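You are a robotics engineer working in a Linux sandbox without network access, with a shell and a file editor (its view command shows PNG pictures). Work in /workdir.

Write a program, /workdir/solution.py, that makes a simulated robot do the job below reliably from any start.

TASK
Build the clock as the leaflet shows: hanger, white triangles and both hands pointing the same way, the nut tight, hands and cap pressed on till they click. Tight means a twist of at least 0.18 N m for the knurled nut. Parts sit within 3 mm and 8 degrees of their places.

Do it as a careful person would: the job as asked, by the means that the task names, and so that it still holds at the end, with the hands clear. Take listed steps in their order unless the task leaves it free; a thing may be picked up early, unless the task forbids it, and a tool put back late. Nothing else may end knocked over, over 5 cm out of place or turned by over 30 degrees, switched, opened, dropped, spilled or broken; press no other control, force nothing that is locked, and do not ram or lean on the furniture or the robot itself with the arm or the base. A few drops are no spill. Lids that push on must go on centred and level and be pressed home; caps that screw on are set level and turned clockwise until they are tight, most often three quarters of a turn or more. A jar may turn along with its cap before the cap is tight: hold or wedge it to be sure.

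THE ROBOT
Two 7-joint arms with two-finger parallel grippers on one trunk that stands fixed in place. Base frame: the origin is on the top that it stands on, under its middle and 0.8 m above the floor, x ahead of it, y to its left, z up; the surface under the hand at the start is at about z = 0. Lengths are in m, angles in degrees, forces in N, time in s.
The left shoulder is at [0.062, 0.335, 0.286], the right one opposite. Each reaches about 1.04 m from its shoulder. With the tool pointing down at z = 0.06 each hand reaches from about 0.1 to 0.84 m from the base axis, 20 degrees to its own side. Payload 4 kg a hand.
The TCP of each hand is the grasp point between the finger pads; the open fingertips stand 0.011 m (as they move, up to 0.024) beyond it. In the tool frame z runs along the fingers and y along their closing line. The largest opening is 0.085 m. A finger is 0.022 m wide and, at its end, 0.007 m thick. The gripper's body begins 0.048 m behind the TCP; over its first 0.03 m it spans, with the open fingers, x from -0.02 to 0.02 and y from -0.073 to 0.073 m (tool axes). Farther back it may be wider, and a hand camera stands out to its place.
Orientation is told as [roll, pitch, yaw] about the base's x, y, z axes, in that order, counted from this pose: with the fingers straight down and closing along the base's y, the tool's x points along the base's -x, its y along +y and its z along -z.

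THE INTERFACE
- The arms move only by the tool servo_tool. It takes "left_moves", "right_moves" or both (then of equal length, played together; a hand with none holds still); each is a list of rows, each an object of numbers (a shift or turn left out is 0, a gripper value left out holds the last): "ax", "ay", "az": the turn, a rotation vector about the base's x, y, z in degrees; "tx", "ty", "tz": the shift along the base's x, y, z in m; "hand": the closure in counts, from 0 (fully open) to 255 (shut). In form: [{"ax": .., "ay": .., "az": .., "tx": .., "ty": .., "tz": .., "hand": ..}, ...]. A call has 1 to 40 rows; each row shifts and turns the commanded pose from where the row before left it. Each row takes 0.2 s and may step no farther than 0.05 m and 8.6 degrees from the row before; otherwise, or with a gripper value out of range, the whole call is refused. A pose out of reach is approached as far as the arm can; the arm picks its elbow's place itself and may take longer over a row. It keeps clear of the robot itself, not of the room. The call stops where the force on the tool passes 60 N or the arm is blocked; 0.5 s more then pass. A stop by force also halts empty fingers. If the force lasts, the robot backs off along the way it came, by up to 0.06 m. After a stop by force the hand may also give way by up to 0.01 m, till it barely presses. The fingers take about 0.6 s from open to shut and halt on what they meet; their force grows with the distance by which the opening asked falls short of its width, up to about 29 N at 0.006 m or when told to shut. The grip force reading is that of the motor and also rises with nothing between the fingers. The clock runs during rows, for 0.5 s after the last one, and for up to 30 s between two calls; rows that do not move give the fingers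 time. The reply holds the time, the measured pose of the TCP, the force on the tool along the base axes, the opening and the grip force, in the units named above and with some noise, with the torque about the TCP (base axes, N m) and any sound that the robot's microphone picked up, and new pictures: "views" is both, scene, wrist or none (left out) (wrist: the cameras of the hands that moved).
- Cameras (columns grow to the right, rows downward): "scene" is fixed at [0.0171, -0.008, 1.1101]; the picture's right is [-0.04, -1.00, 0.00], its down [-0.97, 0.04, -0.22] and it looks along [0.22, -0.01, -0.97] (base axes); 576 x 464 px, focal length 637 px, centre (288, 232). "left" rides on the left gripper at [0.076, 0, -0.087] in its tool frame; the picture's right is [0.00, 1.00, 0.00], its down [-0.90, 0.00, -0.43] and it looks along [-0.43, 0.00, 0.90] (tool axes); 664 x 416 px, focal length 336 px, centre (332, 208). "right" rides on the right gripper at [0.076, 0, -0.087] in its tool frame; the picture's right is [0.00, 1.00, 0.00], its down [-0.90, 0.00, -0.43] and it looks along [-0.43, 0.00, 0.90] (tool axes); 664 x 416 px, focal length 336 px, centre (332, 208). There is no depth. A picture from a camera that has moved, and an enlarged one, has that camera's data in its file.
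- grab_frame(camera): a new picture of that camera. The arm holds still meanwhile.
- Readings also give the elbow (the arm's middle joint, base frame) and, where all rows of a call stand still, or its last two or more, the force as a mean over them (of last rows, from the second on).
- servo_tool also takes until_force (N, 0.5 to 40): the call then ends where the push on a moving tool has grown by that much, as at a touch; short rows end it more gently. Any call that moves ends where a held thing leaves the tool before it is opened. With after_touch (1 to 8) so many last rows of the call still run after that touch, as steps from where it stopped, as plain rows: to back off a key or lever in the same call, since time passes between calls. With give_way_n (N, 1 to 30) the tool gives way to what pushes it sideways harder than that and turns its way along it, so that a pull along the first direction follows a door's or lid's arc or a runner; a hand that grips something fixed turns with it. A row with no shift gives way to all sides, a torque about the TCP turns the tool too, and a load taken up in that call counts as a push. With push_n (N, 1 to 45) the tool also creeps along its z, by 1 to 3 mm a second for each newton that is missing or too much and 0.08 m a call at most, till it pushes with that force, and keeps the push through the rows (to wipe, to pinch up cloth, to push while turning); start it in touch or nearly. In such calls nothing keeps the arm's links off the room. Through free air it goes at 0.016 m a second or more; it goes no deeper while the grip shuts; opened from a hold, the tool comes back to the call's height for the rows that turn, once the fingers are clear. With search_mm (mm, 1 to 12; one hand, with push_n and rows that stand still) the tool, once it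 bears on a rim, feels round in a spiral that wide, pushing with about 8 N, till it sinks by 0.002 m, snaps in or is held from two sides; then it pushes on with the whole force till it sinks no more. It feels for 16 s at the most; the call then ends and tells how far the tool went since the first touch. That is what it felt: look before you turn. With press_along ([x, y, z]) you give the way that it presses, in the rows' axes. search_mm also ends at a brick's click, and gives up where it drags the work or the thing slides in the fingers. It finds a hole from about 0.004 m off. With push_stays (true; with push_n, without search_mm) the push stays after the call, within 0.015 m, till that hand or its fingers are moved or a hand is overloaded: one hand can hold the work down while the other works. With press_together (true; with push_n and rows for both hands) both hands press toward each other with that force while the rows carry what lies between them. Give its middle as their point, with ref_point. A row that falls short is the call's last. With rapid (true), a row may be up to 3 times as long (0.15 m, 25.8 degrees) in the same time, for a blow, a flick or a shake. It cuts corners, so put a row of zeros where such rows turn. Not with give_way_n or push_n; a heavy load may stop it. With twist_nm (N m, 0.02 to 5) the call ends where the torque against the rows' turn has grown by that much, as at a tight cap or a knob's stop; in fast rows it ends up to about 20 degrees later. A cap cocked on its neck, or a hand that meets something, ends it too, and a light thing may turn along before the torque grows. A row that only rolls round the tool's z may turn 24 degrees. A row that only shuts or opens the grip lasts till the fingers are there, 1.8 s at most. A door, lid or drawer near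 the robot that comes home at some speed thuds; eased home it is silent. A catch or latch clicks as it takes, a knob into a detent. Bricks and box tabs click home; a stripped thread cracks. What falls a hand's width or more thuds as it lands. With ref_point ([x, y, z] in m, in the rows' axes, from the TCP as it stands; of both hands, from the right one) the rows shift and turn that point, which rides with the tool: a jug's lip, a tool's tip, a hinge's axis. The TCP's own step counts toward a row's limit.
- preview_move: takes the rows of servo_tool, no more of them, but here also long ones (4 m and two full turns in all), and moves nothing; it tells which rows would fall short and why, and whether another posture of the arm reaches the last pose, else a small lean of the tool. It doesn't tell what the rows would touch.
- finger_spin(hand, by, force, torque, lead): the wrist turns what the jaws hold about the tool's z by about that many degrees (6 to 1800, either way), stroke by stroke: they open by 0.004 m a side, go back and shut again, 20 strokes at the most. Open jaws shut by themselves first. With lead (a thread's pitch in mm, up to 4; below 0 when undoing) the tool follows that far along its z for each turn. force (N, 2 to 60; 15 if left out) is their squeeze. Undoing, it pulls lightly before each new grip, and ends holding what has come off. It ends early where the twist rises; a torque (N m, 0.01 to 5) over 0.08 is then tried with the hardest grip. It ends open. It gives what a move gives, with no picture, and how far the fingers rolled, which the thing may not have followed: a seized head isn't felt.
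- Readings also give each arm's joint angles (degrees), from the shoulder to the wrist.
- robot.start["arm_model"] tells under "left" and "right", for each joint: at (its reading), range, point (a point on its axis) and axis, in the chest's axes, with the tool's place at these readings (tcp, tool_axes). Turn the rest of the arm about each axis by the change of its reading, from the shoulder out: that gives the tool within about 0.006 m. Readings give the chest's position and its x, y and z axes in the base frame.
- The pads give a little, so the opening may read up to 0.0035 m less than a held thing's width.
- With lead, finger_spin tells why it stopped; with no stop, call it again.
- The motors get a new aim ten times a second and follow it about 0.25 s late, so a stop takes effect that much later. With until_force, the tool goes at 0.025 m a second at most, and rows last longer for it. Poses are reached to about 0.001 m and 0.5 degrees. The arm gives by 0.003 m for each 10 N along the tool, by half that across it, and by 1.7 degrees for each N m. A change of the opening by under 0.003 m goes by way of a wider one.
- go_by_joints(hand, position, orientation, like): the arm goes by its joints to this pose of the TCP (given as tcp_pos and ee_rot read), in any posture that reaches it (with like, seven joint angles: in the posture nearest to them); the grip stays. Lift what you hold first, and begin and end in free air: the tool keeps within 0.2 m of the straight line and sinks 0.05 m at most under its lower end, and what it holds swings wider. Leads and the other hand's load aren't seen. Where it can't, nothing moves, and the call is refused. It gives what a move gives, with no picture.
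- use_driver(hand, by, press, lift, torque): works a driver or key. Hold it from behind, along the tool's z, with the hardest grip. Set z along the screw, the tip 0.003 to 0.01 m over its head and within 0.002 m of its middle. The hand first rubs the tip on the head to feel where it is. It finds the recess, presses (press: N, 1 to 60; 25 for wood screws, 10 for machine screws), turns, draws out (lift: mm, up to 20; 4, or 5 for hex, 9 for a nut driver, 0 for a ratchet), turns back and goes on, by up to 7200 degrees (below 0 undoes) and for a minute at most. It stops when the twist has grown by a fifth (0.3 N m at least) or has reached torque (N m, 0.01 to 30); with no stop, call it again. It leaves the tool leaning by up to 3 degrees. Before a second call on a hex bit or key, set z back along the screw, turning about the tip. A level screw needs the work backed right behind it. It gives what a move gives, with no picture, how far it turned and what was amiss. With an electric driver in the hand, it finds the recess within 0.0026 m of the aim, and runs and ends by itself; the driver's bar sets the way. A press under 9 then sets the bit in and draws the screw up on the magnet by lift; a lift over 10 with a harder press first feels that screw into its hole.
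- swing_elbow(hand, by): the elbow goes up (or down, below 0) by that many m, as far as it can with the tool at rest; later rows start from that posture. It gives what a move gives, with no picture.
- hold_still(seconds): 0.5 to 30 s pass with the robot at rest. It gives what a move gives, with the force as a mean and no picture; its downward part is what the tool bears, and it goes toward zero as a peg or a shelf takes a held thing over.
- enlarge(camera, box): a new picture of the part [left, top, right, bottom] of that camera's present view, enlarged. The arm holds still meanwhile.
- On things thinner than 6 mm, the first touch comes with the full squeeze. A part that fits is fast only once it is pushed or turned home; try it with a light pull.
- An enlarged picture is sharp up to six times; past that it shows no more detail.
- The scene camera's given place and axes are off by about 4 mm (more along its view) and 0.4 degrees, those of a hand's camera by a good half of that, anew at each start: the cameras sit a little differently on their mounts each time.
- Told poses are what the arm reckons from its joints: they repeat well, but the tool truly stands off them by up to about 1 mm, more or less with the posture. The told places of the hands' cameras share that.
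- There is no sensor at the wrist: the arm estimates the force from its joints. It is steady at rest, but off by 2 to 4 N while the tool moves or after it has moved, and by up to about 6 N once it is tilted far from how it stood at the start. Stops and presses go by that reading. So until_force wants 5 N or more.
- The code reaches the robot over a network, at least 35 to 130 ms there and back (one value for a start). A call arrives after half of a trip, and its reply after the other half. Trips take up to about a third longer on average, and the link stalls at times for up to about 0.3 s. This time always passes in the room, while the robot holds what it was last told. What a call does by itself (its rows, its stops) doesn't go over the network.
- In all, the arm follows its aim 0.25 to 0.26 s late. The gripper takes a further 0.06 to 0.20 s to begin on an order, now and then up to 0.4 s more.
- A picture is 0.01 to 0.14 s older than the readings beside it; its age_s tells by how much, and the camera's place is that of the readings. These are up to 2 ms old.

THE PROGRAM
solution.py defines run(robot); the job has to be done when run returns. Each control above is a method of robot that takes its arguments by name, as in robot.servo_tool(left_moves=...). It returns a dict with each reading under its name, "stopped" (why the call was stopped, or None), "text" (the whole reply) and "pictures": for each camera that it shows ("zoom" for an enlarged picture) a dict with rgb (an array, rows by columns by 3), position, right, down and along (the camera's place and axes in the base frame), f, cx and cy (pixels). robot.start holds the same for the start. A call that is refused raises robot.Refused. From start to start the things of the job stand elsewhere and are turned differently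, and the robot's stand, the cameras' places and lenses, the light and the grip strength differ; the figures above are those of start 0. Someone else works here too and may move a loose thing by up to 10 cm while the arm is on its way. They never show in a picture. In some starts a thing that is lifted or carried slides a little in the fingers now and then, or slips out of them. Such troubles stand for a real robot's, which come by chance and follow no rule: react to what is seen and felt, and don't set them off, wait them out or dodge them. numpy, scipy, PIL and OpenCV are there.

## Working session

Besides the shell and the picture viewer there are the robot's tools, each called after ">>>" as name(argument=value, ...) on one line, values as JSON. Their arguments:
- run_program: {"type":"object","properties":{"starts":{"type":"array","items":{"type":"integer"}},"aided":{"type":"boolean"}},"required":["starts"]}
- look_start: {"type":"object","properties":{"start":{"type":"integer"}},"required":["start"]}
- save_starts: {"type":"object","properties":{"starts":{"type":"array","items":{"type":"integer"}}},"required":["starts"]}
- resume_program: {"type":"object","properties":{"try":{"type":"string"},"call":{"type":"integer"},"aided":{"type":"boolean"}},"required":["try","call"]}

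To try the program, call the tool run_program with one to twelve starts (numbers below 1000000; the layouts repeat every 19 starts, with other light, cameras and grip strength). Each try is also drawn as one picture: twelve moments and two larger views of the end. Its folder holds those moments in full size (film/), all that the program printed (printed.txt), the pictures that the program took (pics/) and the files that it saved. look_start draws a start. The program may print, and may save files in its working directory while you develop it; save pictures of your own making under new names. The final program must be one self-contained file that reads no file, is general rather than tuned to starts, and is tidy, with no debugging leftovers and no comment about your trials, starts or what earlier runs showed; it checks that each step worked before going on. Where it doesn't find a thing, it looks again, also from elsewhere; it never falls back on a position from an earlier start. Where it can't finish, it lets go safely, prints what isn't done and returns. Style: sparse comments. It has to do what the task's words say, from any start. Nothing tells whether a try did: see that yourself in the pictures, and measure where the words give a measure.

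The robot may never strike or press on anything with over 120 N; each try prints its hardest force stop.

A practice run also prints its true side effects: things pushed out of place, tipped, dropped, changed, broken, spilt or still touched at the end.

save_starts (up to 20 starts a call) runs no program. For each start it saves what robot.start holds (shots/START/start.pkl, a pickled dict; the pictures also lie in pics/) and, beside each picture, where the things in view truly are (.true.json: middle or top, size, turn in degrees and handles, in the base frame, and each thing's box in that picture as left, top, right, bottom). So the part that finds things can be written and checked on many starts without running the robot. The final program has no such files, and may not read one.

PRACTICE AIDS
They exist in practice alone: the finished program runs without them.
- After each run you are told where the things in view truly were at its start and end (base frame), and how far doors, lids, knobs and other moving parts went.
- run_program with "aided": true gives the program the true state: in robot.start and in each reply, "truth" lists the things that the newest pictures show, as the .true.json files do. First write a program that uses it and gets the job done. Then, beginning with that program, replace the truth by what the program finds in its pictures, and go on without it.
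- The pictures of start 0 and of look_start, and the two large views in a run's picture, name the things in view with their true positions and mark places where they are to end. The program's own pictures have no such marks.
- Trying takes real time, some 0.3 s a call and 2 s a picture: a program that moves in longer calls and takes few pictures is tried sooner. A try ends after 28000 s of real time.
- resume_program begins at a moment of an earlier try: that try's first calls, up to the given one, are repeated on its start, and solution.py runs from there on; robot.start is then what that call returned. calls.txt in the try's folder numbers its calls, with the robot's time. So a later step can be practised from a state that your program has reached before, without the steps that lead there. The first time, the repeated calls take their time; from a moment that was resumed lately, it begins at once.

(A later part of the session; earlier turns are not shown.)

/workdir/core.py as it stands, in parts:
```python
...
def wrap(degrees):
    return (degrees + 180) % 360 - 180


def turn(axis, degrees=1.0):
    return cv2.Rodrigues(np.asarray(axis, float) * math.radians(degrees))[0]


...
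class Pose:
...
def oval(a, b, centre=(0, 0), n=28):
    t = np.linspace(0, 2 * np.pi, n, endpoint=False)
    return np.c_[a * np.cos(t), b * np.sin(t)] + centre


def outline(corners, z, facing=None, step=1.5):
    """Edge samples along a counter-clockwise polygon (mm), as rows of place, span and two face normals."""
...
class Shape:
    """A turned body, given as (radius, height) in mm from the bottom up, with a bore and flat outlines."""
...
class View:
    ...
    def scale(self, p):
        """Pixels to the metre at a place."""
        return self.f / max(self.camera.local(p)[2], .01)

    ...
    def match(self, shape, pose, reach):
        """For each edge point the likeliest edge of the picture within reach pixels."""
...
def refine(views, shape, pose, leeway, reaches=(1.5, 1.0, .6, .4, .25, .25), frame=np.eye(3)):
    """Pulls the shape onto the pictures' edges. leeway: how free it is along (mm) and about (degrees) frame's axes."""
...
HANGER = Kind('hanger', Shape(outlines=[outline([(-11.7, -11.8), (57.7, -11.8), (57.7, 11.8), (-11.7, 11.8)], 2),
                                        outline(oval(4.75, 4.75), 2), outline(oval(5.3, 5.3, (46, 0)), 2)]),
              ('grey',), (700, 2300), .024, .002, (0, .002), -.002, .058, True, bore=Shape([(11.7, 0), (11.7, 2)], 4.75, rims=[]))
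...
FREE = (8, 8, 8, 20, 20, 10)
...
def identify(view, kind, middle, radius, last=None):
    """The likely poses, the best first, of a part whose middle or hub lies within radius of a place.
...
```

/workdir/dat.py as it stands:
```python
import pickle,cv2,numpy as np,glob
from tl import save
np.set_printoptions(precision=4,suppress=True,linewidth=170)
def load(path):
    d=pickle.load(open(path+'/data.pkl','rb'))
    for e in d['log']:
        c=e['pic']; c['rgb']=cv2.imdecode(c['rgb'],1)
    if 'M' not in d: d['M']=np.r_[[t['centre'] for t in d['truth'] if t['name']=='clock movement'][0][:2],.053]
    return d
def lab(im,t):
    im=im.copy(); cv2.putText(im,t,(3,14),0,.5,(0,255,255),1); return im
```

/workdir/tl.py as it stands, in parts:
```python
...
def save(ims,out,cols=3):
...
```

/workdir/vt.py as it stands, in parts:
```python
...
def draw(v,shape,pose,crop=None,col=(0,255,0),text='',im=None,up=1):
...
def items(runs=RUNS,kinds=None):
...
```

```bash
cd /workdir && sed -n 330,600p src/f_job.py; cat devtail.py; cat hook.py; cat build.sh
```

```text
        part = Part(kind, fit.pose, fit.support, first_view=view)
        print(f'  lies at {fit.pose.p.round(4)} t{fit.pose.tilt:.0f} s{fit.support:.2f}')  #dbg
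        if fit.support > .5 and self.bench.could_rest(part):
            part.placed = kind is NUT and self.bench.on_shaft(part.middle) and part.pose.p[2] < BUSH_TOP
            self.note(part)
        return part.placed

    def inspect(self):
        """Puts back any stud that has jumped out of its hole, and tells if something points the wrong way."""
        bench = self.bench
        for _ in range(4):
            arm = self.use(min(self.arms, key=lambda arm: arm.parked))
            arm.set_gap(.085)
            self.see_face(arm)
            empty = STUD_HOLES
            for yaw in (180, 0, 90):
                if empty and self.perch(arm, at_height(bench.frame.p, .19), bench.frame.yaw + yaw + vec(35, -35)):
                    empty = [hole for hole in empty if not self.seated(arm, STUD, bench.face @ Pose(hole))]
            if not empty:
                break
            for hole in empty:
                bench.parts = [part for part in bench.parts if norm(part.pose.p - bench.face(hole)) > .01]
            for hole in empty:
                self.plug(hole)
        else:
            raise Failed('a stud will not stay in its hole')
        pointing = {part.kind.name: part.pose for part in bench.parts if part.kind.length} | {'face': bench.face}
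        for name, pose in pointing.items():
            if abs(error := wrap(pose.yaw - bench.frame.yaw)) > 8:
                raise Failed(f'the {name} points {error:.0f} degrees off')

    # the face

    def see_face(self, arm):
        """Finds the face from above, first near where it was and then farther off."""
        bench = self.bench
        for height, span, radius, spins in ((.24, .19, .015, range(-18, 19, 3)), (.36, .5, .13, range(0, 360, 6))):
            if not self.perch(arm, at_height(bench.face.p, height), bench.frame.yaw + vec(0, 180, 25, 155)):
                continue
            view = self.look(arm, bench.face.p, span)
            levels = [bench.face.p[2]] if radius < .1 else (FACE_BOTTOM, BOARD_TOP)
            fits = []
            for z in levels:
                poses = [Pose(at_height(bench.face.p, z), turn(Z, bench.face.yaw + a)) for a in spins]
                fits += [refine([view], FACE, pose, (5, 5, .2, .1, .1, 4), (3, 2, 1.5, 1, .6, .5))
                         for _, pose in sweep(view, FACE, poses, radius, .001 + radius / 80)[:3]]
            fit = max(fits, key=lambda f: f.gain)
            print(f'  face {fit.pose.p.round(4)} yaw {fit.pose.yaw:.2f} s{fit.support:.2f}')  #dbg
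            DEBUG('face', view, FACE, fit)  #dbg
            if fit.support > .6:
                bench.face = fit.pose.upright()
                return bench.face
        raise Failed('the face is nowhere to be seen')

    def clasp_pose(self, arm, face, out=0.0):
        """The half-open fingers as a V round one end of the face."""
        low = max(face.p[2] - .007, BOARD_TOP + .001) + tip_length(.04)
        return Pose(at_height(face(vec(0, arm.side * (.112 + out), 0)), low), face.R @ tool(-90 * arm.side))

    def see_hole(self, arm, face, hole):
        """The pose of one of the face's stud holes, or None if it isn't near where it should be."""
        guess, patch = face @ Pose(hole), face_patch(hole)
        view = self.look(arm, guess.p + .006 * Z, .055)
        near = refine([view], patch, sweep(view, patch, [guess], .008, .0004)[0][1], (2, 2, .1, 0, 0, .5))
        fit = refine([view], HOLE, near.pose, (1, 1, .1, 0, 0, 0), (.5, .4, .3, .2))
        print(f'   hole {arm.name} {((near.pose.p - guess.p) * 1e3).round(2)} s{near.support:.2f} {((fit.pose.p - near.pose.p) * 1e3).round(2)} s{fit.support:.2f}')  #dbg
        DEBUG('hole', view, patch, Fit(fit.pose, fit.support))  #dbg
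        return None if near.support < .45 else fit.pose if fit.support > .6 else near.pose

    def fit_face(self):
        bench = self.bench
        for _ in range(4):
            face = self.see_face(self.use(self.arms[0]))
            home = bench.seat(FACE_BOTTOM)
            if norm(face.p - home.p) < .003 and abs(wrap(face.yaw - home.yaw)) < 15:
                self.target = shaft_above(.075)
                return
            if self.clasp(face):
                self.carry_face(face)
        raise Failed('the face would not go onto the shaft')

    def clasp(self, face):
        for arm in self.arms:
            arm.set_gap(.04)
            wide = self.clasp_pose(arm, face, .009)
            if not self.travel(arm, at_height(wide.p, .14), wide.R):
                raise Failed('the face lies where the two hands cannot clasp it')
        ends = {arm: self.see_hole(arm, face, .088 * arm.side * Y) for arm in self.arms}
        if not all(ends.values()):
            return False
        own = {arm: Pose(face.p + (end.p - face(.088 * arm.side * Y)) * (1, 1, 0), face.R) for arm, end in ends.items()}
        creep({arm: self.clasp_pose(arm, own[arm], .009) for arm in own}, steps=(.022, 0))
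        before = {arm: arm.force for arm in own}
        for squeeze in (.003, .004, .005, .006):
            poses = {arm: self.clasp_pose(arm, own[arm], -squeeze) for arm in own}
            self.link.move_together({arm: (pose.p, pose.R) for arm, pose in poses.items()}, .003)
            force = np.mean([arm.side * (arm.force - before[arm]) @ face.R[:, 1] for arm in own])
            print(f'   squeeze {squeeze} {force:.1f}', [arm.force - before[arm] for arm in own])  #dbg
            if force > 8:
                break
        return True

    def carry_face(self, face):
        arms, grip_z = self.arms, np.mean([arm.p[2] for arm in self.arms]) - face.p[2]
        high = SHAFT_TOP + .009
        home = self.bench.seat(high)
        swing = wrap(home.yaw - face.yaw)
        stops = [Pose(face.p + .008 * Z, face.R), Pose(at_height(face.p, high), face.R)]
        stops += [Pose(stops[1].p + t * (home.p - stops[1].p), turn(Z, t * swing) @ face.R)
                  for t in np.linspace(0, 1, math.ceil(abs(swing) / 8) + 2)[1:]]
        for stop in stops:
            change, face = stop @ face.inverse(), stop
            self.link.move_together({arm: (change(arm.aim), change.R @ arm.aim_R) for arm in arms}, .02)
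        across, shifts = home.R[:, 1], {}
        for arm in arms:
            end = self.see_hole(arm, face, .088 * arm.side * Y) or face @ Pose(.088 * arm.side * Y)
            shifts[arm] = (self.shaft[arm].p + .088 * arm.side * across - end.p) * (1, 1, 0)
        common = np.mean([shift @ across for shift in shifts.values()])
        shifts = {arm: shift + across * (common - shift @ across) for arm, shift in shifts.items()}
        print('   shifts', [(s * 1e3).round(2) for s in shifts.values()])  #dbg
        self.lower_face({arm: arm.p + shifts[arm] for arm in arms}, across, grip_z)
        outward = {arm: arm.aim + .014 * arm.side * home.R[:, 1] for arm in arms}
        self.link.move_together({arm: (p, arm.aim_R) for arm, p in outward.items()}, .004)
        self.link.move_together({arm: (at_height(p, .16), arm.aim_R) for arm, p in outward.items()})
        self.bench.face = Pose(at_height(home.p, FACE_BOTTOM), home.R)

    def lower_face(self, places, across, grip_z):
        """places: where the hands must be, seen from above, for the face's hole to be over the shaft."""
        arms = self.arms
        for nudge in NUDGES:
            wanted = {arm: p + vec(*nudge, 0) / 1000 for arm, p in places.items()}
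            for z in ((SHAFT_TOP + .004, BUSH_TOP + .008) if nudge == NUDGES[0] else ()) + (BUSH_TOP + .005, BUSH_TOP + .0015):
                errors = {arm: wanted[arm] - arm.p for arm in arms}
                common = np.mean([e @ across for e in errors.values()])
                self.link.move_together({arm: (at_height(arm.aim + .85 * (e + across * (common - e @ across)), z + grip_z),
                                               arm.aim_R) for arm, e in errors.items()}, .01)
            for _ in range(2):
                self.link.move_together({arm: (at_height(arm.aim, FACE_BOTTOM - .002 + grip_z), arm.aim_R) for arm in arms},
                                        until_force=6)
                short = np.mean([arm.p[2] for arm in arms]) - grip_z - FACE_BOTTOM
                print(f'   lower {nudge} short {short * 1e3:.1f}', [((arm.p - wanted[arm])[:2] * 1e3).round(2) for arm in arms], [arm.force for arm in arms])  #dbg
                if short < .002:
                    return
                if abs(short + FACE_BOTTOM - BUSH_TOP) < .003:
                    break
            self.link.move_together({arm: (at_height(arm.aim, BUSH_TOP + .008 + grip_z), arm.aim_R) for arm in arms})

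    # the nut

    def first_stroke(self, arm):
        """The tool's yaw from which a stroke swings the camera round the side that faces away from the other arm."""
        return self.bench.frame.yaw + (100 if arm.side > 0 else 20)

    def spin_nut(self, arm, by, force=15, twist=NUT_TWIST):
        """Gives the twist at which the nut stalled, or 0 if it still turns."""
        reply = self.link.call('finger_spin', hand=arm.name, by=by, force=force, torque=twist, lead=1)
        print('   spin', re.findall(r'fingers rolled.*', reply['text'], re.S), arm.p, round(arm.pose.yaw), self.link.sounds[-2:])  #dbg
        arm.sync()
        why = reply['stopped'] or ''
        return twist if 'torque asked' in why else max(map(float, re.findall(r'(\d\.\d+) N m', why)), default=0)

    def brace_pose(self, arm, lean, out, bias=0.0):
        """The open fingers as a V round one end of the face, leaning away from the shaft.
        bias: by how much the V stands ahead of the face's proper turn, as the nut drags the face along."""
        face = Pose(self.bench.face.p, turn(Z, self.bench.frame.yaw + bias))
        R = face.R @ tool(-90 * arm.side, -lean)
        corner = face(vec(0, arm.side * (.0918 - .007 * math.tan(math.radians(lean)) + out), -.007))
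        return Pose(corner - R @ vec(-.011, 0, tip_length(.07)), R)

    def brace(self, arm, lean, bias):
        arm.set_gap(.07)
        wide = self.brace_pose(arm, lean, .014, bias)
        return (self.travel(arm, wide.p + .075 * Z, wide.R) and arm.line(wide.p)
                and arm.line(self.brace_pose(arm, lean, -.0015, bias).p, step=.002))

    def unbrace(self, arm):
        arm.shift(.012 * arm.side * self.bench.face.R[:, 1], step=.004)
        arm.shift(.075 * Z)

    def see_nut(self, arm, nut):
        """From straight above the shaft; the nut's height shows because the camera looks at a slant."""
        view = self.look(arm, nut.middle, .05)
        heights = [Pose(at_height(self.shaft[arm].p, z)) for z in np.arange(.064, .0791, .001)]
        fit = max((refine([view], NUT.shape, pose, (.5, .5, 2, .2, .2, 0))
                   for _, pose in sweep(view, NUT.shape, heights, .001, .0004)[:3]), key=lambda f: f.gain)
        print(f'   nut {fit.pose.p.round(4)} s{fit.support:.2f}')  #dbg
        DEBUG('nut', view, NUT.shape, fit)  #dbg
        if fit.support > .4:
            nut.pose = fit.pose

    def reach_nut(self, arm, nut):
        arm.set_gap(.036)
        R = tool(self.first_stroke(arm) - 180)
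        if not self.travel(arm, at_height(self.shaft[arm].p, .15), R):
            raise Failed('the nut is out of reach')
        self.see_nut(arm, nut)
        creep({arm: Pose(at_height(self.shaft[arm].p, nut.pose.p[2] + .002 + tip_length(NUT.width)), R)}, steps=(.012, .004, 0))

    def choose_holder(self):
        options = []
        for arm in self.arms:
            for lean in (33, 28, 23, 18, 13):
                pose = self.brace_pose(arm, lean, 0)
                options += [(strain + (33 - lean) / 12 - .5 * arm.parked, arm, lean)
                            for strain, _ in arm.postures(pose.p, pose.R)]
        if not options:
            raise Failed('no hand can hold the face')
        return min(options, key=lambda o: o[0])[1:]

    def screw_down(self, arm):
        """Turns the nut until it stalls and a second try with the hardest grip bears that out; gives the twist."""
        stalls = []
        for _ in range(7):
            if (twist := self.spin_nut(arm, 1800)) >= ENOUGH_TWIST:
                stalls.append(twist)
                if len(stalls) > 1 or self.spin_nut(arm, 40, 60, ENOUGH_TWIST):
                    break
        return max(stalls, default=0)

    def tighten(self):
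        """One hand keeps the face from turning along while the other spins the nut."""
        nut = next(part for part in self.bench.parts if part.kind is NUT)
        holder, lean = self.choose_holder()
        arm, bias = self.use(self.other(holder)), 2.5
        self.see_face(arm)
        print('  holder', holder.name, lean)  #dbg
        for allowed in (3, 5, 7, 8):
            self.reach_nut(arm, nut)
            arm.set_gap(NUT.width - NUT.squeeze)
            if not self.brace(holder, lean, bias):
                raise Failed('the face cannot be held')
            twist = self.screw_down(arm)
            self.unbrace(holder)
            arm.line(at_height(arm.aim, .15))
            self.see_nut(arm, nut)
            error = wrap(self.see_face(self.use(arm)).yaw - self.bench.frame.yaw)
            if twist and nut.pose.p[2] < FACE_TOP + .005 and abs(error) < allowed:
                print(f'the nut is tight at about {twist} N m')
                return
            bias = float(np.clip(bias - error, -2, 7))
        raise Failed('the nut would not go tight with the face pointing the right way')

    def stand_clear(self):
        """Puts down whatever is still held and takes both hands away."""
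        for arm in self.arms:
            arm.sync()
            if not arm.parked:
                arm.line(at_height(arm.p, max(arm.p[2], .16)))
        for arm in self.arms:
            if len(arm.load):
                with suppress(Failed):
                    self.set_down(arm, *arm.holding)
            self.park(arm)


def run(robot):
    builder = Builder(robot)
    steps = builder.steps()
    for done, (name, step) in enumerate(steps):
        try:
            step()
        except Exception as failure:
            print(f'{failure}; not done:', ', '.join(name for name, _ in steps[done:]))
            break
        print('done:', name)
    builder.stand_clear()

# ======================================================== development harness
import os, pickle, time, sys, traceback, builtins
np.set_printoptions(precision=4, suppress=True, linewidth=200)
_n = [0]
def DEBUG(tag, view, shape, fit):
    im = np.ascontiguousarray(view.rgb).copy(); im[view.hidden > 0] //= 2
    _, px, w, _ = view.trace(shape, fit.pose)
    for p, ww in zip(px, w):
        cv2.line(im, tuple(np.clip((p - ww * 1.5) * 16, -1e6, 1e6).astype(int)), tuple(np.clip((p + ww * 1.5) * 16, -1e6, 1e6).astype(int)), (0, 255, 0), 1, cv2.LINE_AA, 4)
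    cv2.putText(im, f'{tag} {fit.support:.2f}', (3, 24), 0, .8, (0, 255, 255), 2)
    _n[0] += 1; os.makedirs('dbg', exist_ok=True)
    cv2.imwrite(f'dbg/{_n[0]:03d}_{tag}.jpg', im[..., ::-1])
    pickle.dump(dict(told=(view.told.p, view.told.R), camera=(view.camera.p, view.camera.R), f=view.f, centre=view.centre, ground=view.ground, pose=(fit.pose.p, fit.pose.R), rgb=cv2.imencode('.png', view.rgb)[1], hidden=cv2.imencode('.png', view.hidden)[1]), open(f'dbg/{_n[0]:03d}_{tag}.pkl', 'wb'))
class _P(pickle.Pickler):
    def persistent_id(self, o):
        if o is _P.robot: return 'robot'
        if isinstance(o, (Kind, Shape)):
            for k, v in globals().items():
                if v is o: return k
        if isinstance(o, type) and globals().get(o.__name__) is o and o.__name__ in 'Builder Link Arm View Pose Bench Clutter Part Shape Solid Grasp Fit'.split(): return o.__name__
class _U(pickle.Unpickler):
    def persistent_load(self, k): return _P.robot if k == 'robot' else globals()[k]
def run(robot):
    _P.robot = robot; t0 = time.time(); log = open('log.txt', 'w', buffering=1); say = builtins.print
    globals()['print'] = lambda *a: say(*a, file=log)
    first = 0
    if 'arm_model' in robot.start and robot.start['clock'] < 1: b = Builder(robot)
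    else:
        import glob
        f = [f for f in glob.glob('/workdir/runs/*/state_*.pkl') if f.endswith(f"_{robot.start['clock']}.pkl") and f.split('/')[3].split('_')[1] == os.getcwd().split('_')[-1]]
        f = sorted(f)[-1]; b = _U(open(f, 'rb')).load(); first = int(f.split('state_')[1].split('_')[0]); say('resumed', f)
    steps = b.steps(); out = []
    for i, (name, step) in list(enumerate(steps))[first:LAST]:
        try: step()
        except Exception as e:
            print(traceback.format_exc()); say('FAILED', name, repr(e)); break
        b.link.call('hold_still', seconds=.5)
        print('DONE', name, b.link.readings['clock'], round(time.time() - t0), 'cpu', round(time.process_time()))
        _P(open(f"state_{i + 1}_{b.link.readings['clock']}.pkl", 'wb')).dump(b)
    else: say('all done', b.link.readings['clock'], round(time.time() - t0))
    b.stand_clear()
#!/bin/bash
# build.sh dev [LAST] | final     (dev appends hook.py)
cd /workdir; cat src/*.py > core.py; echo "def DEBUG(*a): pass" >> core.py
if [ "$1" = final ]; then cat src/*.py | grep -v '#dbg$' > solution.py
else (cat src/*.py devtail.py; echo "LAST = ${2:-99}"; cat hook.py) > solution.py; fi
python -c "import ast;ast.parse(open('solution.py').read())"; wc -l solution.py
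```

```bash
cd /workdir && diff src_033/b_kit.py src/b_kit.py; cat t_id.py; cat dv.py st.py; cat t_pg.py; ls runs | tail -30; ls
```

```text
106,111c106,108
<     tilts = {0: 1, 22: 6, 45: 10}
<     if not kind.thin:
<         tilts.update({68: 12, 90: 12})
<     if not kind.two_sided:
<         tilts.update({135: 8, 180: 1})
<     return [turn(turn(Z, 360 * i / n) @ Y, tilt) for tilt, n in tilts.items() for i in range(n)]
---
>     tilts = range(0, 61 if kind in (HANGER, STEEL) else 91 if kind.two_sided else 181, 15)
>     rings = {tilt: max(1, round(20 * math.sin(math.radians(tilt)))) for tilt in tilts}
>     return [turn(turn(Z, 360 * i / n) @ Y, tilt) for tilt, n in rings.items() for i in range(n)]
116a114,122
> def unlike(things, degrees, pose=lambda thing: thing):
>     """Leaves out each thing whose axis points nearly the same way as that of one before it."""
>     kept = []
>     for thing in things:
>         if all(angle(pose(thing).axis, pose(other).axis) > degrees for other in kept):
>             kept.append(thing)
>     return kept
> 
> 
118,119c124,132
<     """The best pose of a part whose middle, or hub, lies within radius of a place; last is how it lay before."""
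<     within, shape = painted(view, kind), kind.shape
---
>     """The likely poses, the best first, of a part whose middle or hub lies within radius of a place.
>     last: how it lay before."""
>     shape, own = kind.shape, painted(view, kind) & (view.hidden == 0)
>     cover = COVER * (own - 1.0 * (view.colours['table'] & (view.hidden == 0))).astype(np.float32)
> 
>     def best(shape, poses, n, radius=radius, grain=.0005):
>         return [pose for _, pose in sweep(view, shape, poses, radius, grain, cover)[:n]]
> 
>     poses = [Pose(middle - R @ kind.middle, R) for R in leanings(kind)]
121,123c134,137
<         flat = [Pose(middle, turn(Z, a)) for a in range(0, 360, 6)]
<         sloping = [Pose(middle, turn(Z, a) @ turn(axis, 25)) for a in range(0, 360, 8) for axis in (X, -X, Y, -Y)]
<         starts = [pose for poses in (flat, sloping) for _, pose in sweep(view, shape, poses, radius, .001, within)[:3]]
---
>         flat = best(shape, [Pose(middle, turn(Z, a)) for a in range(0, 360, 6)], 2, grain=.001)
>         sloping = best(shape, [Pose(middle, turn(Z, a) @ turn(axis, slope)) for a in range(0, 360, 8)
>                                for axis in (X, -X, Y, -Y) for slope in (20, 45)], 4, grain=.001)
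>         starts = [pose @ end for pose in flat + sloping for end in (Pose(0 * X), Pose(.046 * X, turn(Z, 180)))]
125,127c139,140
<         poses = [Pose(middle - R @ kind.middle, R) for R in leanings(kind)]
<         starts = [pose for _, pose in sweep(view, shape.body(), poses[:1], radius, within=within)
<                   + sweep(view, shape.body(), poses[1:], radius, within=within)[:5]]
---
>         starts = best(shape.body(), poses[:1], 1)
>         starts += unlike(best(shape.body(), poses[1:], 200), 25)[:5 if kind.length else 24 if kind is CAP else 8]
129c142
<             hubs = starts[:1] + [refine([view], shape.body(), pose, FREE).pose for pose in starts[1:4]]
---
>             hubs = starts[:1] + [refine([view], shape.body(), pose, FREE).pose for pose in starts[1:]]
131,133c144,145
<             spun = [sweep(view, shape, [hub @ Pose(0 * Z, turn(Z, a)) for a in range(0, 360, 5)], .002, .0009, within)
<                     for hub in hubs]
<             starts = [pose for s in spun for _, pose in s[:1]]
---
>             spun = [[hub @ Pose(0 * Z, turn(Z, a)) for a in range(0, 360, 6)] for hub in hubs]
>             starts = [pose for poses in spun for pose in best(shape, poses, 1, .002, .0009)]
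135c147
<         starts += [pose for _, pose in sweep(view, shape, [last], .004, within=within)]
---
>         starts += best(shape, [last], 1, .004)
137,142c149,157
<     fits = [refine([view], shape, pose, FREE, reaches) for pose in starts]
<     flat_bonus = .4 if kind is STEEL else .15
<     best = max(fits, key=lambda fit: fit.gain + flat_bonus * abs(fit.gain) * (not 10 < fit.pose.tilt < 170),
<                default=Fit(Pose(middle)))
<     on_edge = kind.thin and 55 < best.pose.tilt < 125
<     return best if suits_colour(view, kind, best.pose) and not on_edge else Fit(best.pose)
---
>     found = []
>     for pose in starts:
>         fit = refine([view], shape, pose, FREE, reaches)
>         inside = (view.silhouette(shape, fit.pose, own.shape) > 0) & (view.hidden == 0)
>         if own[inside].sum() > .35 * inside.sum():
>             fit.gain += cover[inside].sum() * (1000 / view.scale(fit.pose.p)) ** 2
>             fit.gain *= 1 + (.25 if kind is STEEL else .08) * (not 10 < fit.pose.tilt < 170)
>             found.append(fit)
>     return unlike(sorted(found, key=lambda fit: -fit.gain), 15, lambda fit: fit.pose)
146c161
<     """Settles how far off a tilted part is with the help of an earlier picture, unless the part has moved since."""
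---
>     """Fits a part to this picture and an earlier one, which settles how far off it is and which way it leans."""
151,161c166
<     both = max(fits, key=lambda f: f.gain, default=Fit(fit.pose))
<     here = rate([view], shape, both.pose)
<     return here if both.support > .55 and here.support > .9 * fit.support else fit
< 
< 
< def suits_colour(view, kind, pose):
<     r = .38 * kind.width
<     pixels = view.project(pose(np.c_[oval(r, r), np.full(28, .7 * kind.height)]))
<     pixels = pixels[view.shows(pixels)]
<     return len(pixels) > 6 and view.sample(painted(view, kind).astype(np.float32), pixels[None]).mean() > .4
< 
---
>     return max(fits, key=lambda f: f.gain, default=Fit(fit.pose))
from vt import *
import time
rng=np.random.default_rng(0); bad=[]; st={}
for r,k,t,p,vs in items(kinds=sys.argv[1:] or None):
    kind=KINDS[k]
    for n,v in vs.items():
        c=np.array(t['centre']); t0=time.time()
        f=(identify(v,kind,c+rng.normal(0,1,3)*[.002,.002,.003],.008+kind.length*.55)+[Fit(Pose(c))])[0]
        mid=f.pose(kind.middle+X*(kind.length-kind.width/2)/2*(kind.length>0))
        e=mid-c; ok=norm(e)<(.012 if 'far' in n else .005) and abs(f.pose.tilt-t['tilt'])<10 and f.support>.55
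        if kind.length and t['tilt']==0: ok&=abs(wrap(f.pose.yaw-p.yaw))<5
        st.setdefault((k,n[:3]),[]).append((ok,f.support,norm(e)*1e3,abs(f.pose.tilt-t['tilt']),time.time()-t0))
        if not ok: bad.append(draw(v,kind.shape,f.pose,260,text=f'{r} {k} {n} {f.support:.2f} t{f.pose.tilt:.0f} e{norm(e)*1e3:.0f}'[2:]))
for k,a in st.items():
    a=np.array(a); g=a[a[:,0]>0]; print(k,len(g),'/',len(a),'sup min/med',g[:,1].min().round(2),np.median(g[:,1]).round(2),'err',np.percentile(g[:,2],[50,95]).round(1),'tilt',np.percentile(g[:,3],[50,95]).round(1),'t',a[:,4].mean().round(2))
print(len(bad))
if bad: save(bad[:42],'v/a.png',7)
from st import *
def dv(run,name):
    d=pickle.load(open(glob.glob(f'/workdir/runs/{run}/dbg/{name}*.pkl')[0],'rb'))
    R=d['told'][1]
    v=View(dict(rgb=cv2.imdecode(d['rgb'],1),f=d['f'],cx=d['centre'][0]+.5,cy=d['centre'][1]+.5,position=d['told'][0],right=R[:,0],down=R[:,1],along=R[:,2]),np.zeros(6),d['ground'])
    v.camera=Pose(*d['camera']); v.hidden=cv2.imdecode(d['hidden'],0); return v,Pose(*d['pose'])
import json
def pv(run,name,b,arm=None):
    "a saved program picture as a View, with the mount of the arm of builder b"
    f=glob.glob(f'/workdir/runs/{run}/pics/{name}*.json')[0]; j=json.load(open(f)); j['rgb']=cv2.imread(f[:-4]+'png')[...,::-1].copy()
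    a=b.arms[arm=='right']
    return View(j,a.mount,a.ground)
def draw(v,shape,pose,out='v/t.png'):
    im=np.ascontiguousarray(v.rgb).copy(); im[v.hidden>0]//=2
    if pose is not None:
      _,px,w,_=v.trace(shape,pose)
      for p,ww in zip(px,w): cv2.line(im,tuple(np.clip((p-ww*1.5)*16,-1e6,1e6).astype(int)),tuple(np.clip((p+ww*1.5)*16,-1e6,1e6).astype(int)),(0,255,0),1,cv2.LINE_AA,4)
    cv2.imwrite(out,im[...,::-1]); return out
import sys,pickle,glob; sys.path.insert(0,'/workdir')
import core; from core import *
np.set_printoptions(precision=4,suppress=True,linewidth=200)
class U(pickle.Unpickler):
    def persistent_load(s,k): return None if k=='robot' else getattr(core,k)
def state(run,i): return U(open(glob.glob(f'/workdir/runs/{run}/state_{i}_*.pkl')[0],'rb')).load()
import sys,time
from st import *
def show(run,i,kinds=None):
    b=state(run,i); bench=b.bench
    print('==',run,i,'frame',bench.frame.p,'face',bench.face.p,round(bench.face.yaw))
    for p in bench.parts:
        if p.placed: continue
        t=time.time()
        g=plan_grasp(bench,b.arms,p,bench.seat(.07))
        print(' ',p.kind.name,p.pose.p,'local',bench.frame.local(p.pose.p),'tilt',round(p.pose.tilt),'s',round(p.support,2), None if g is None else (g.arm.name,round(g.cost,1),g.direct,'slant',round(angle(-g.pose.axis,Z)),'yaw',round(g.pose.yaw)),round(time.time()-t,1))
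    return b
if __name__=='__main__':
    for a in sys.argv[1:]:
        r,i=a.split(':'); show(r,int(i))
030_start122
030_start123
030_start125
030_start127
030_start128
031_start114
031_start115
031_start116
031_start117
031_start118
031_start120
031_start121
031_start122
031_start123
031_start125
031_start127
031_start128
032_start6
033_start114
033_start116
033_start117
033_start118
033_start120
033_start123
033_start127
033_start128
033_start129
033_start130
033_start131
033_start132
__pycache__
build.sh
core.py
dat.py
dev.py
devtail.py
devtail_dbg.py
dv.py
ed.py
hook.py
hs.pkl
hs.py
known.pkl
lay.py
lg.sh
lint.py
mkset.py
mont.py
mounts.pkl
p1.py
p2.py
pics
pvD.pkl
runs
shots
solution.py
src
src_031
src_033
st.py
start0
syn.py
t_id.py
t_ih.py
t_pg.py
t_pv.py
t_tri.py
tl.py
tr.py
truth.py
v
vt.py
```

View /workdir/start0/pics/000_scene.png

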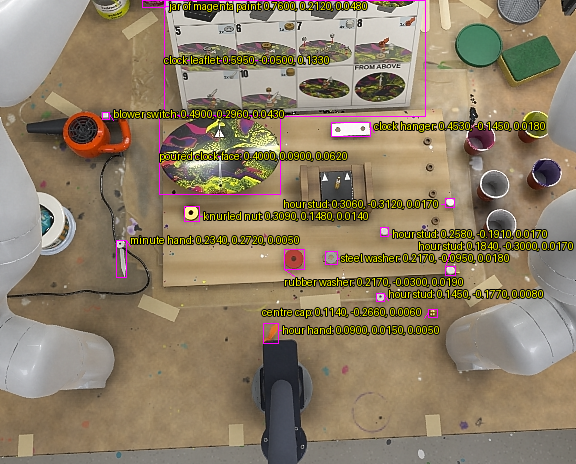

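```bash
cd /workdir && cat vt.py && ./build.sh dev >/dev/null && time python t_id.py 'clock hanger' 2>&1 | tail
```

```text
import sys; sys.path.insert(0,'/workdir')
from dat import *
from core import *
def draw(v,shape,pose,crop=None,col=(0,255,0),text='',im=None,up=1):
    im=v.rgb.copy() if im is None else im
    if up!=1: im=cv2.resize(im,None,fx=up,fy=up,interpolation=cv2.INTER_CUBIC)
    _,px,w,l=v.trace(shape,pose)
    for p,ww in zip(px,w):
        a=((p+.5)*up-.5-ww*1.5)*16; b=((p+.5)*up-.5+ww*1.5)*16
        cv2.line(im,tuple(np.clip(a,-1e6,1e6).astype(int)),tuple(np.clip(b,-1e6,1e6).astype(int)),col,1,cv2.LINE_AA,4)
    if crop:
        c=((px.min(0)+px.max(0))/2*up).astype(int); im=cv2.getRectSubPix(im,(crop,crop),(float(c[0]),float(c[1])))
    return lab(im,text)
RUNS=[f'runs/018_start{s}' for s in (0,1,2,3,7,8,9,12,13,14,15,18)]+['runs/017_start4']
K={'hour stud':('stud',.008),'knurled nut':('nut',.0045),'hour hand':('hour',.005),'minute hand':('minute',.005),'centre cap':('cap',.0055),'clock hanger':('hanger',.001),'rubber washer':('rubber',.002),'steel washer':('steel',.001)}
def items(runs=RUNS,kinds=None):
    MT=pickle.load(open('/workdir/mounts.pkl','rb'))
    for r in runs:
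        d=load('/workdir/'+r)
        G={}
        for e in d['log']:
            if e['tag']=='surveyB': v=View(e['pic'],np.zeros(6)); G[e['arm']]=v.table_tint
        for t in d['truth']:
            if t['name'] not in K: continue
            k,h=K[t['name']]
            if kinds and k not in kinds: continue
            c=np.array(t['centre']); z=t['foot_top_z'][0] if t['tilt']==0 else c[2]-h
            R=turn(Z,t['yaw']+90); p=at_height(c,z)
            if k in('hour','minute'): p=p-R[:,0]*(t['size'][1]/2-.0075)
            if k=='hanger': R=turn(Z,90); p=p-R[:,0]*.023
            vs={e['tag'].split()[0]+e['arm'][0]:View(e['pic'],MT[r]['mount'][e['arm']],G.get(e['arm'])) for e in d['log'] if e['P'] is not None and norm(e['P']-c)<.003 and t['name'] in e['tag']}
            yield r[9:],k,t,Pose(p,R),vs
KINDS=dict(stud=STUD,nut=NUT,hour=HOUR,minute=MINUTE,cap=CAP,hanger=HANGER,rubber=RUBBER,steel=STEEL)
0
real	0m6.283s
user	0m4.829s
sys	0m0.426s
```

```bash
cd /workdir && cat > t_hg.py <<'E'
from vt import *
import time
rng=np.random.default_rng(0); ims=[]
def ring(r,x): return Shape(outlines=[outline(oval(r,r,(x,0)),2)])
for r,k,t,p,vs in items(kinds=['hanger']):
    for n,v in vs.items():
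        c=np.array(t['centre'])
        f=identify(v,HANGER,c+rng.normal(0,1,3)*[.002,.002,.003],.04)[0]
        pose=f.pose
        ok=abs(wrap(pose.yaw-p.yaw))<5
        if not ok: pose=pose@Pose(.046*X,turn(Z,180))
        pose=refine([v],HANGER.shape,pose,FREE).pose
        out=[]
        for x in (0,46):
            rs=np.arange(4.2,5.9,.1)
            g=[refine([v],ring(rr,x),pose,(.5,.5,.01,0,0,0),(.5,.3,.2)).support for rr in rs]
            m=v.match(ring(5,x),pose,.0008*v.scale(pose.p))
            w=m.strength
            rad=5+np.sum(w*m.offsets)/w.sum()/v.scale(pose.p)*1000*np.sign(1)
            out.append((round(rs[np.argmax(g)],1),round(max(g),2),round(rad,2)))
        print(r,n,ok,round(f.support,2),out)
        if not ok or len(ims)<2: ims.append(draw(v,HANGER.shape,pose,text=r+n))
save(ims,'v/a.png',3)
E
python t_hg.py
```

```text
start0 hoverr True 0.99 [(np.float64(4.8), np.float64(1.0), np.float64(5.16)), (np.float64(5.3), np.float64(1.0), np.float64(4.64))]
start0 nearr True 0.97 [(np.float64(4.9), np.float64(0.95), np.float64(5.12)), (np.float64(5.6), np.float64(0.98), np.float64(4.67))]
start1 hoverr True 0.99 [(np.float64(4.7), np.float64(1.0), np.float64(5.24)), (np.float64(5.2), np.float64(0.99), np.float64(4.77))]
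start1 nearr True 0.99 [(np.float64(4.8), np.float64(0.97), np.float64(5.18)), (np.float64(5.3), np.float64(0.98), np.float64(4.67))]
start2 hoverr True 1.0 [(np.float64(4.7), np.float64(1.0), np.float64(5.25)), (np.float64(5.2), np.float64(1.0), np.float64(4.77))]
start2 nearr True 0.99 [(np.float64(4.8), np.float64(0.99), np.float64(5.16)), (np.float64(5.3), np.float64(0.96), np.float64(4.66))]
start3 hoverr True 1.0 [(np.float64(4.8), np.float64(1.0), np.float64(5.22)), (np.float64(5.3), np.float64(1.0), np.float64(4.72))]
start3 nearr True 0.98 [(np.float64(4.8), np.float64(0.97), np.float64(5.14)), (np.float64(5.3), np.float64(0.99), np.float64(4.67))]
start7 hoverl False 0.84 [(np.float64(4.7), np.float64(1.0), np.float64(5.31)), (np.float64(5.2), np.float64(1.0), np.float64(4.81))]
start7 nearl False 0.92 [(np.float64(4.8), np.float64(1.0), np.float64(5.24)), (np.float64(5.3), np.float64(1.0), np.float64(4.76))]
start8 hoverr True 1.0 [(np.float64(4.8), np.float64(1.0), np.float64(5.17)), (np.float64(5.3), np.float64(1.0), np.float64(4.67))]
start8 nearr True 0.97 [(np.float64(4.8), np.float64(0.94), np.float64(5.1)), (np.float64(5.3), np.float64(0.97), np.float64(4.67))]
start9 hoverr True 0.99 [(np.float64(4.9), np.float64(1.0), np.float64(5.12)), (np.float64(5.4), np.float64(1.0), np.float64(4.59))]
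start9 nearr True 0.97 [(np.float64(4.9), np.float64(0.97), np.float64(5.09)), (np.float64(5.3), np.float64(0.97), np.float64(4.66))]
start12 hoverr True 0.99 [(np.float64(4.8), np.float64(1.0), np.float64(5.16)), (np.float64(5.3), np.float64(1.0), np.float64(4.64))]
start12 nearr True 0.97 [(np.float64(4.8), np.float64(0.97), np.float64(5.12)), (np.float64(5.3), np.float64(0.97), np.float64(4.66))]
start13 hoverr True 1.0 [(np.float64(4.8), np.float64(1.0), np.float64(5.18)), (np.float64(5.3), np.float64(1.0), np.float64(4.69))]
start13 nearr True 0.97 [(np.float64(4.8), np.float64(0.98), np.float64(5.14)), (np.float64(5.3), np.float64(0.97), np.float64(4.66))]
start14 hoverr True 1.0 [(np.float64(4.8), np.float64(1.0), np.float64(5.23)), (np.float64(5.3), np.float64(1.0), np.float64(4.7))]
start14 nearr True 0.99 [(np.float64(4.8), np.float64(0.99), np.float64(5.16)), (np.float64(5.3), np.float64(0.98), np.float64(4.66))]
start15 hoverl True 0.99 [(np.float64(4.7), np.float64(1.0), np.float64(5.29)), (np.float64(5.2), np.float64(0.99), np.float64(4.78))]
start15 nearl False 0.91 [(np.float64(4.8), np.float64(1.0), np.float64(5.23)), (np.float64(5.3), np.float64(1.0), np.float64(4.74))]
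start18 hoverr True 0.99 [(np.float64(4.7), np.float64(1.0), np.float64(5.28)), (np.float64(5.2), np.float64(0.99), np.float64(4.81))]
start18 nearr True 0.99 [(np.float64(4.8), np.float64(1.0), np.float64(5.21)), (np.float64(5.3), np.float64(0.95), np.float64(4.68))]
```

```bash
cd /workdir && for r in runs/031_* runs/033_*; do echo "== $r $(grep -c DONE $r/log.txt) $(tail -n 3 $r/printed.txt | head -c 150 | tr '\n' ' ')"; grep -h -E 'set down|slipped|grasp.*direct False' $r/log.txt | cut -c1-110 | uniq | head -14; done 2>/dev/null | head -220
```

```text
== runs/031_start114 10 FAILED stud 3 Failed('the stud could not be picked up') 
  grasp stud left cost 11.2 direct False slant 60 yaw 0 open 0.027 p [ 0.1317 -0.1777  0.0225]
  grasp stud left cost 11.6 direct False slant 45 yaw -160 open 0.027 p [ 0.1363 -0.1804  0.0257]
  grasp stud left cost 11.6 direct False slant 45 yaw 170 open 0.027 p [ 0.136  -0.1763  0.0257]
  grasp stud left cost 11.9 direct False slant 45 yaw -170 open 0.027 p [ 0.1516 -0.1763  0.0257]
  grasp stud left cost 11.3 direct False slant 45 yaw -170 open 0.027 p [ 0.1526 -0.1758  0.0257]
  grasp stud left cost 11.4 direct False slant 45 yaw -170 open 0.027 p [ 0.153  -0.1756  0.0257]
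  grasp stud left cost 11.3 direct False slant 45 yaw -170 open 0.027 p [ 0.1526 -0.1758  0.0257]
  grasp stud left cost 11.3 direct False slant 45 yaw -170 open 0.027 p [ 0.1527 -0.1759  0.0257]
  grasp stud left cost 11.4 direct False slant 45 yaw -170 open 0.027 p [ 0.1527 -0.1759  0.0257]
  grasp stud left cost 11.4 direct False slant 45 yaw -170 open 0.027 p [ 0.153  -0.1759  0.0257]
  grasp stud left cost 11.4 direct False slant 45 yaw -170 open 0.027 p [ 0.1531 -0.1758  0.0257]
  grasp stud left cost 11.3 direct False slant 45 yaw -170 open 0.027 p [ 0.1527 -0.1758  0.0257]
  grasp stud left cost 11.4 direct False slant 45 yaw -170 open 0.027 p [ 0.1527 -0.1758  0.0257]
  grasp stud left cost 11.4 direct False slant 45 yaw -170 open 0.027 p [ 0.1527 -0.1755  0.0257]
== runs/031_start115 15 FAILED last check Failed('the stud is nowhere to be seen') 
  grasp stud left cost 11.0 direct False slant 60 yaw 0 open 0.027 p [ 0.1425 -0.1666  0.0225]
  grasp stud left cost 11.6 direct False slant 45 yaw -160 open 0.027 p [ 0.1471 -0.1694  0.0257]
  grasp stud left cost 11.7 direct False slant 45 yaw 170 open 0.027 p [ 0.1467 -0.1653  0.0257]
  grasp stud left cost 11.8 direct False slant 45 yaw 30 open 0.027 p [ 0.1477 -0.1706  0.0257]
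  grasp stud left cost 12.1 direct False slant 0 yaw -10 open 0.027 p [ 0.1546 -0.1666  0.0246]
  grasp stud left cost 11.9 direct False slant 0 yaw -10 open 0.027 p [ 0.1537 -0.1671  0.0246]
  set down stud [ 0.2481 -0.024   0.0247] tilt 112 short -0.0007
  grasp stud left cost 7.9 direct False slant 7 yaw 30 open 0.027 p [ 0.2583 -0.0179  0.0395]
== runs/031_start116 11 FAILED stud 4 Failed('the stud could not be picked up') 
  set down minute hand [0.1858 0.1011 0.0088] tilt 0 short -0.0002
== runs/031_start117 16 all done 1668.3 3644 
  set down stud [ 0.435  -0.1796  0.0086] tilt 0 short -0.0004
  grasp knurled nut left cost 6.6 direct False slant 14 yaw 90 open 0.038 p [ 0.4591 -0.2773  0.0287]
  grasp knurled nut right cost 4.7 direct False slant 0 yaw -90 open 0.038 p [ 0.459  -0.2704  0.0338]
  grasp knurled nut right cost 6.9 direct False slant 14 yaw -88 open 0.038 p [ 0.4597 -0.2764  0.0318]
  set down knurled nut [0.2161 0.1001 0.0098] tilt 1 short 0.0004
  set down cap [ 0.2156 -0.121   0.0142] tilt 0 short -0.0004
== runs/031_start118 7 FAILED tightening the nut Failed('no hand can hold the face') 
== runs/031_start120 1 FAILED hanger Failed('the hanger lies where no hand can take it') 
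== runs/031_start121 16 all done 988.3 1801 
  set down stud [ 0.2163 -0.0417  0.0101] tilt 0 short 0.0011
  set down stud [0.2559 0.1788 0.0088] tilt 0 short -0.0002
  set down knurled nut [0.2351 0.2377 0.0089] tilt 0 short -0.0001
the hour hand slipped out of the right hand
== runs/031_start122 16 all done 1153.8 2433 
  set down stud [0.2544 0.0384 0.0089] tilt 0 short -0.0001
  set down cap [ 0.214  -0.2407  0.0085] tilt 0 short -0.0005
== runs/031_start123 5 FAILED steel washer Failed('the steel washer lies where no hand can take it') 
  set down stud [ 0.1651 -0.1909  0.0091] tilt 0 short 0.0001
  set down stud [0.2041 0.0297 0.0102] tilt 0 short 0.0012
  grasp steel washer right cost 9.5 direct False slant 56 yaw -90 open 0.035 p [ 0.3275 -0.1199  0.0876]
  grasp steel washer right cost 7.7 direct False slant 7 yaw 1 open 0.035 p [ 0.3182 -0.1075  0.0904]
  grasp steel washer right cost 8.2 direct False slant 2 yaw -89 open 0.035 p [ 0.3287 -0.1084  0.0906]
== runs/031_start125 6 FAILED knurled nut Failed('the knurled nut lies where no hand can take it') 
  set down stud [0.2551 0.0209 0.0102] tilt 0 short 0.0012
  set down cap [ 0.4105 -0.2782  0.0071] tilt 0 short -0.0024
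  set down hour hand [0.2543 0.0808 0.0088] tilt 0 short -0.0003
== runs/031_start127 1 FAILED hanger Failed('the hanger could not be picked up') 
  set down hanger [0.1647 0.1901 0.0095] tilt 2 short -0.0007
== runs/031_start128 16 all done 1207.9 2202 
  set down stud [ 0.4354 -0.1806  0.01  ] tilt 0 short 0.0010
  set down stud [0.2545 0.0793 0.0089] tilt 0 short -0.0001
  set down stud [ 0.2159 -0.1211  0.0099] tilt 0 short 0.0009
the minute hand slipped out of the right hand
== runs/033_start114 11     _P(open(f"state_{i + 1}_{b.link.readings['clock']}.pkl", 'wb')).dump(b)     ~~~~~~~~~~~~~~~~~~~~~~~~~~~~~~~~~~~~~~~~~~~~~~~~~~~~~~~~~~~~~~~~~~~~^^
  grasp stud left cost 11.1 direct False slant 60 yaw 0 open 0.027 p [ 0.1319 -0.1777  0.0225]
  grasp stud right cost 12.5 direct False slant 60 yaw 140 open 0.027 p [ 0.1532 -0.1855  0.0225]
  grasp stud right cost 11.4 direct False slant 60 yaw 140 open 0.027 p [ 0.1529 -0.1836  0.0225]
  set down stud [ 0.2098 -0.1821  0.0234] tilt 90 short -0.0006
  grasp stud left cost 7.1 direct False slant 15 yaw -60 open 0.027 p [ 0.2174 -0.1953  0.0416]
  grasp stud left cost 6.6 direct False slant 15 yaw -62 open 0.027 p [ 0.2123 -0.1975  0.0363]
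  set down stud [ 0.2119 -0.2252  0.0115] tilt 47 short 0.0004
== runs/033_start116 16     _P(open(f"state_{i + 1}_{b.link.readings['clock']}.pkl", 'wb')).dump(b)     ~~~~~~~~~~~~~~~~~~~~~~~~~~~~~~~~~~~~~~~~~~~~~~~~~~~~~~~~~~~~~~~~~~~~^^
  set down minute hand [0.1855 0.0998 0.0087] tilt 0 short -0.0004
  grasp stud right cost 6.8 direct False slant 15 yaw -2 open 0.027 p [ 0.308  -0.1525  0.0928]
  grasp stud right cost 7.6 direct False slant 16 yaw -3 open 0.027 p [ 0.302  -0.1534  0.0922]
  set down stud [ 0.3804 -0.1738  0.0174] tilt 90 short 0.0012
  grasp stud right cost 6.0 direct False slant 15 yaw -60 open 0.027 p [ 0.3881 -0.1873  0.0364]
  grasp stud right cost 6.3 direct False slant 15 yaw -60 open 0.027 p [ 0.387  -0.1882  0.0362]
  set down stud [0.2042 0.08   0.008 ] tilt 8 short -0.0008
  grasp stud left cost 7.1 direct False slant 15 yaw -41 open 0.027 p [0.2178 0.0655 0.0361]
  grasp stud left cost 6.8 direct False slant 16 yaw -42 open 0.027 p [0.2164 0.0673 0.0365]
  set down stud [0.262  0.1349 0.0125] tilt 47 short -0.0002
== runs/033_start117 6 FAILED knurled nut Failed('the knurled nut lies where no hand can take it') 
  set down stud [ 0.435  -0.1797  0.0089] tilt 0 short -0.0001
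== runs/033_start118 13     _P(open(f"state_{i + 1}_{b.link.readings['clock']}.pkl", 'wb')).dump(b)     ~~~~~~~~~~~~~~~~~~~~~~~~~~~~~~~~~~~~~~~~~~~~~~~~~~~~~~~~~~~~~~~~~~~~^^
  grasp stud left cost 10.0 direct False slant 45 yaw -100 open 0.027 p [0.2948 0.0978 0.0387]
  grasp stud left cost 9.8 direct False slant 45 yaw -100 open 0.027 p [0.2943 0.0986 0.0387]
  set down stud [0.2854 0.2693 0.0108] tilt 0 short 0.0018
  grasp hour hand left cost 11.4 direct False slant 60 yaw 171 open 0.028 p [0.1547 0.332  0.0223]
  grasp hour hand left cost 9.6 direct False slant 60 yaw 171 open 0.028 p [0.1567 0.3321 0.0222]
  set down hour hand [0.224  0.2495 0.0089] tilt 1 short -0.0002
== runs/033_start120 2 FAILED rubber washer Failed('the rubber washer is nowhere to be seen') 
the rubber washer slipped out of the right hand
== runs/033_start123 11 FAILED stud 4 Failed('the stud lies where no hand can take it') 
  set down stud [ 0.1649 -0.1906  0.0088] tilt 0 short -0.0002
  set down stud [0.2039 0.0297 0.0106] tilt 0 short 0.0016
  grasp stud left cost 5.8 direct False slant 15 yaw 60 open 0.027 p [ 0.0969 -0.2452  0.0278]
  grasp stud left cost 5.8 direct False slant 15 yaw 60 open 0.027 p [ 0.0965 -0.2457  0.0277]
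  set down stud [ 0.1646 -0.2504  0.0089] tilt 0 short -0.0001
== runs/033_start127 10     _P(open(f"state_{i + 1}_{b.link.readings['clock']}.pkl", 'wb')).dump(b)     ~~~~~~~~~~~~~~~~~~~~~~~~~~~~~~~~~~~~~~~~~~~~~~~~~~~~~~~~~~~~~~~~~~~~^^
  set down stud [0.2052 0.1707 0.0091] tilt 0 short 0.0001
  grasp knurled nut left cost 7.2 direct False slant 30 yaw -40 open 0.038 p [ 0.0828 -0.0378  0.027 ]
  grasp knurled nut left cost 6.9 direct False slant 30 yaw -40 open 0.038 p [ 0.0854 -0.0398  0.0265]
  set down knurled nut [ 0.1657 -0.1497  0.0093] tilt 0 short 0.0003
  grasp stud left cost 6.4 direct False slant 45 yaw -180 open 0.027 p [0.0918 0.0111 0.0258]
  grasp stud left cost 6.2 direct False slant 45 yaw -180 open 0.027 p [0.093  0.0113 0.0258]
  set down stud [ 0.1664 -0.1696  0.0112] tilt 7 short 0.0020
== runs/033_start128 4     _P(open(f"state_{i + 1}_{b.link.readings['clock']}.pkl", 'wb')).dump(b)     ~~~~~~~~~~~~~~~~~~~~~~~~~~~~~~~~~~~~~~~~~~~~~~~~~~~~~~~~~~~~~~~~~~~~^^
  set down stud [ 0.435  -0.1794  0.0067] tilt 0 short -0.0023
  set down stud [0.2551 0.0801 0.0088] tilt 0 short -0.0002
== runs/033_start129 5 FAILED steel washer Failed('the steel washer lies where no hand can take it') 
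  set down stud [0.2335 0.02   0.0101] tilt 0 short 0.0011
  set down steel washer [0.2142 0.302  0.0177] tilt 90 short -0.0018
  grasp steel washer right cost 6.4 direct False slant 15 yaw -90 open 0.035 p [0.2141 0.2961 0.0357]
== runs/033_start130 14 FAILED cap Failed('the cap lies where no hand can take it') 
== runs/033_start131 1 FAILED hanger Failed('the hanger is nowhere to be seen') 
the hanger slipped out of the right hand
== runs/033_start132 8 FAILED stud 1 Failed('the stud lies where no hand can take it') 
  set down rubber washer [0.2566 0.0491 0.0226] tilt 90 short -0.0029
  grasp rubber washer right cost 6.2 direct False slant 15 yaw -180 open 0.047 p [0.25   0.0491 0.0398]
the knurled nut slipped out of the left hand
```

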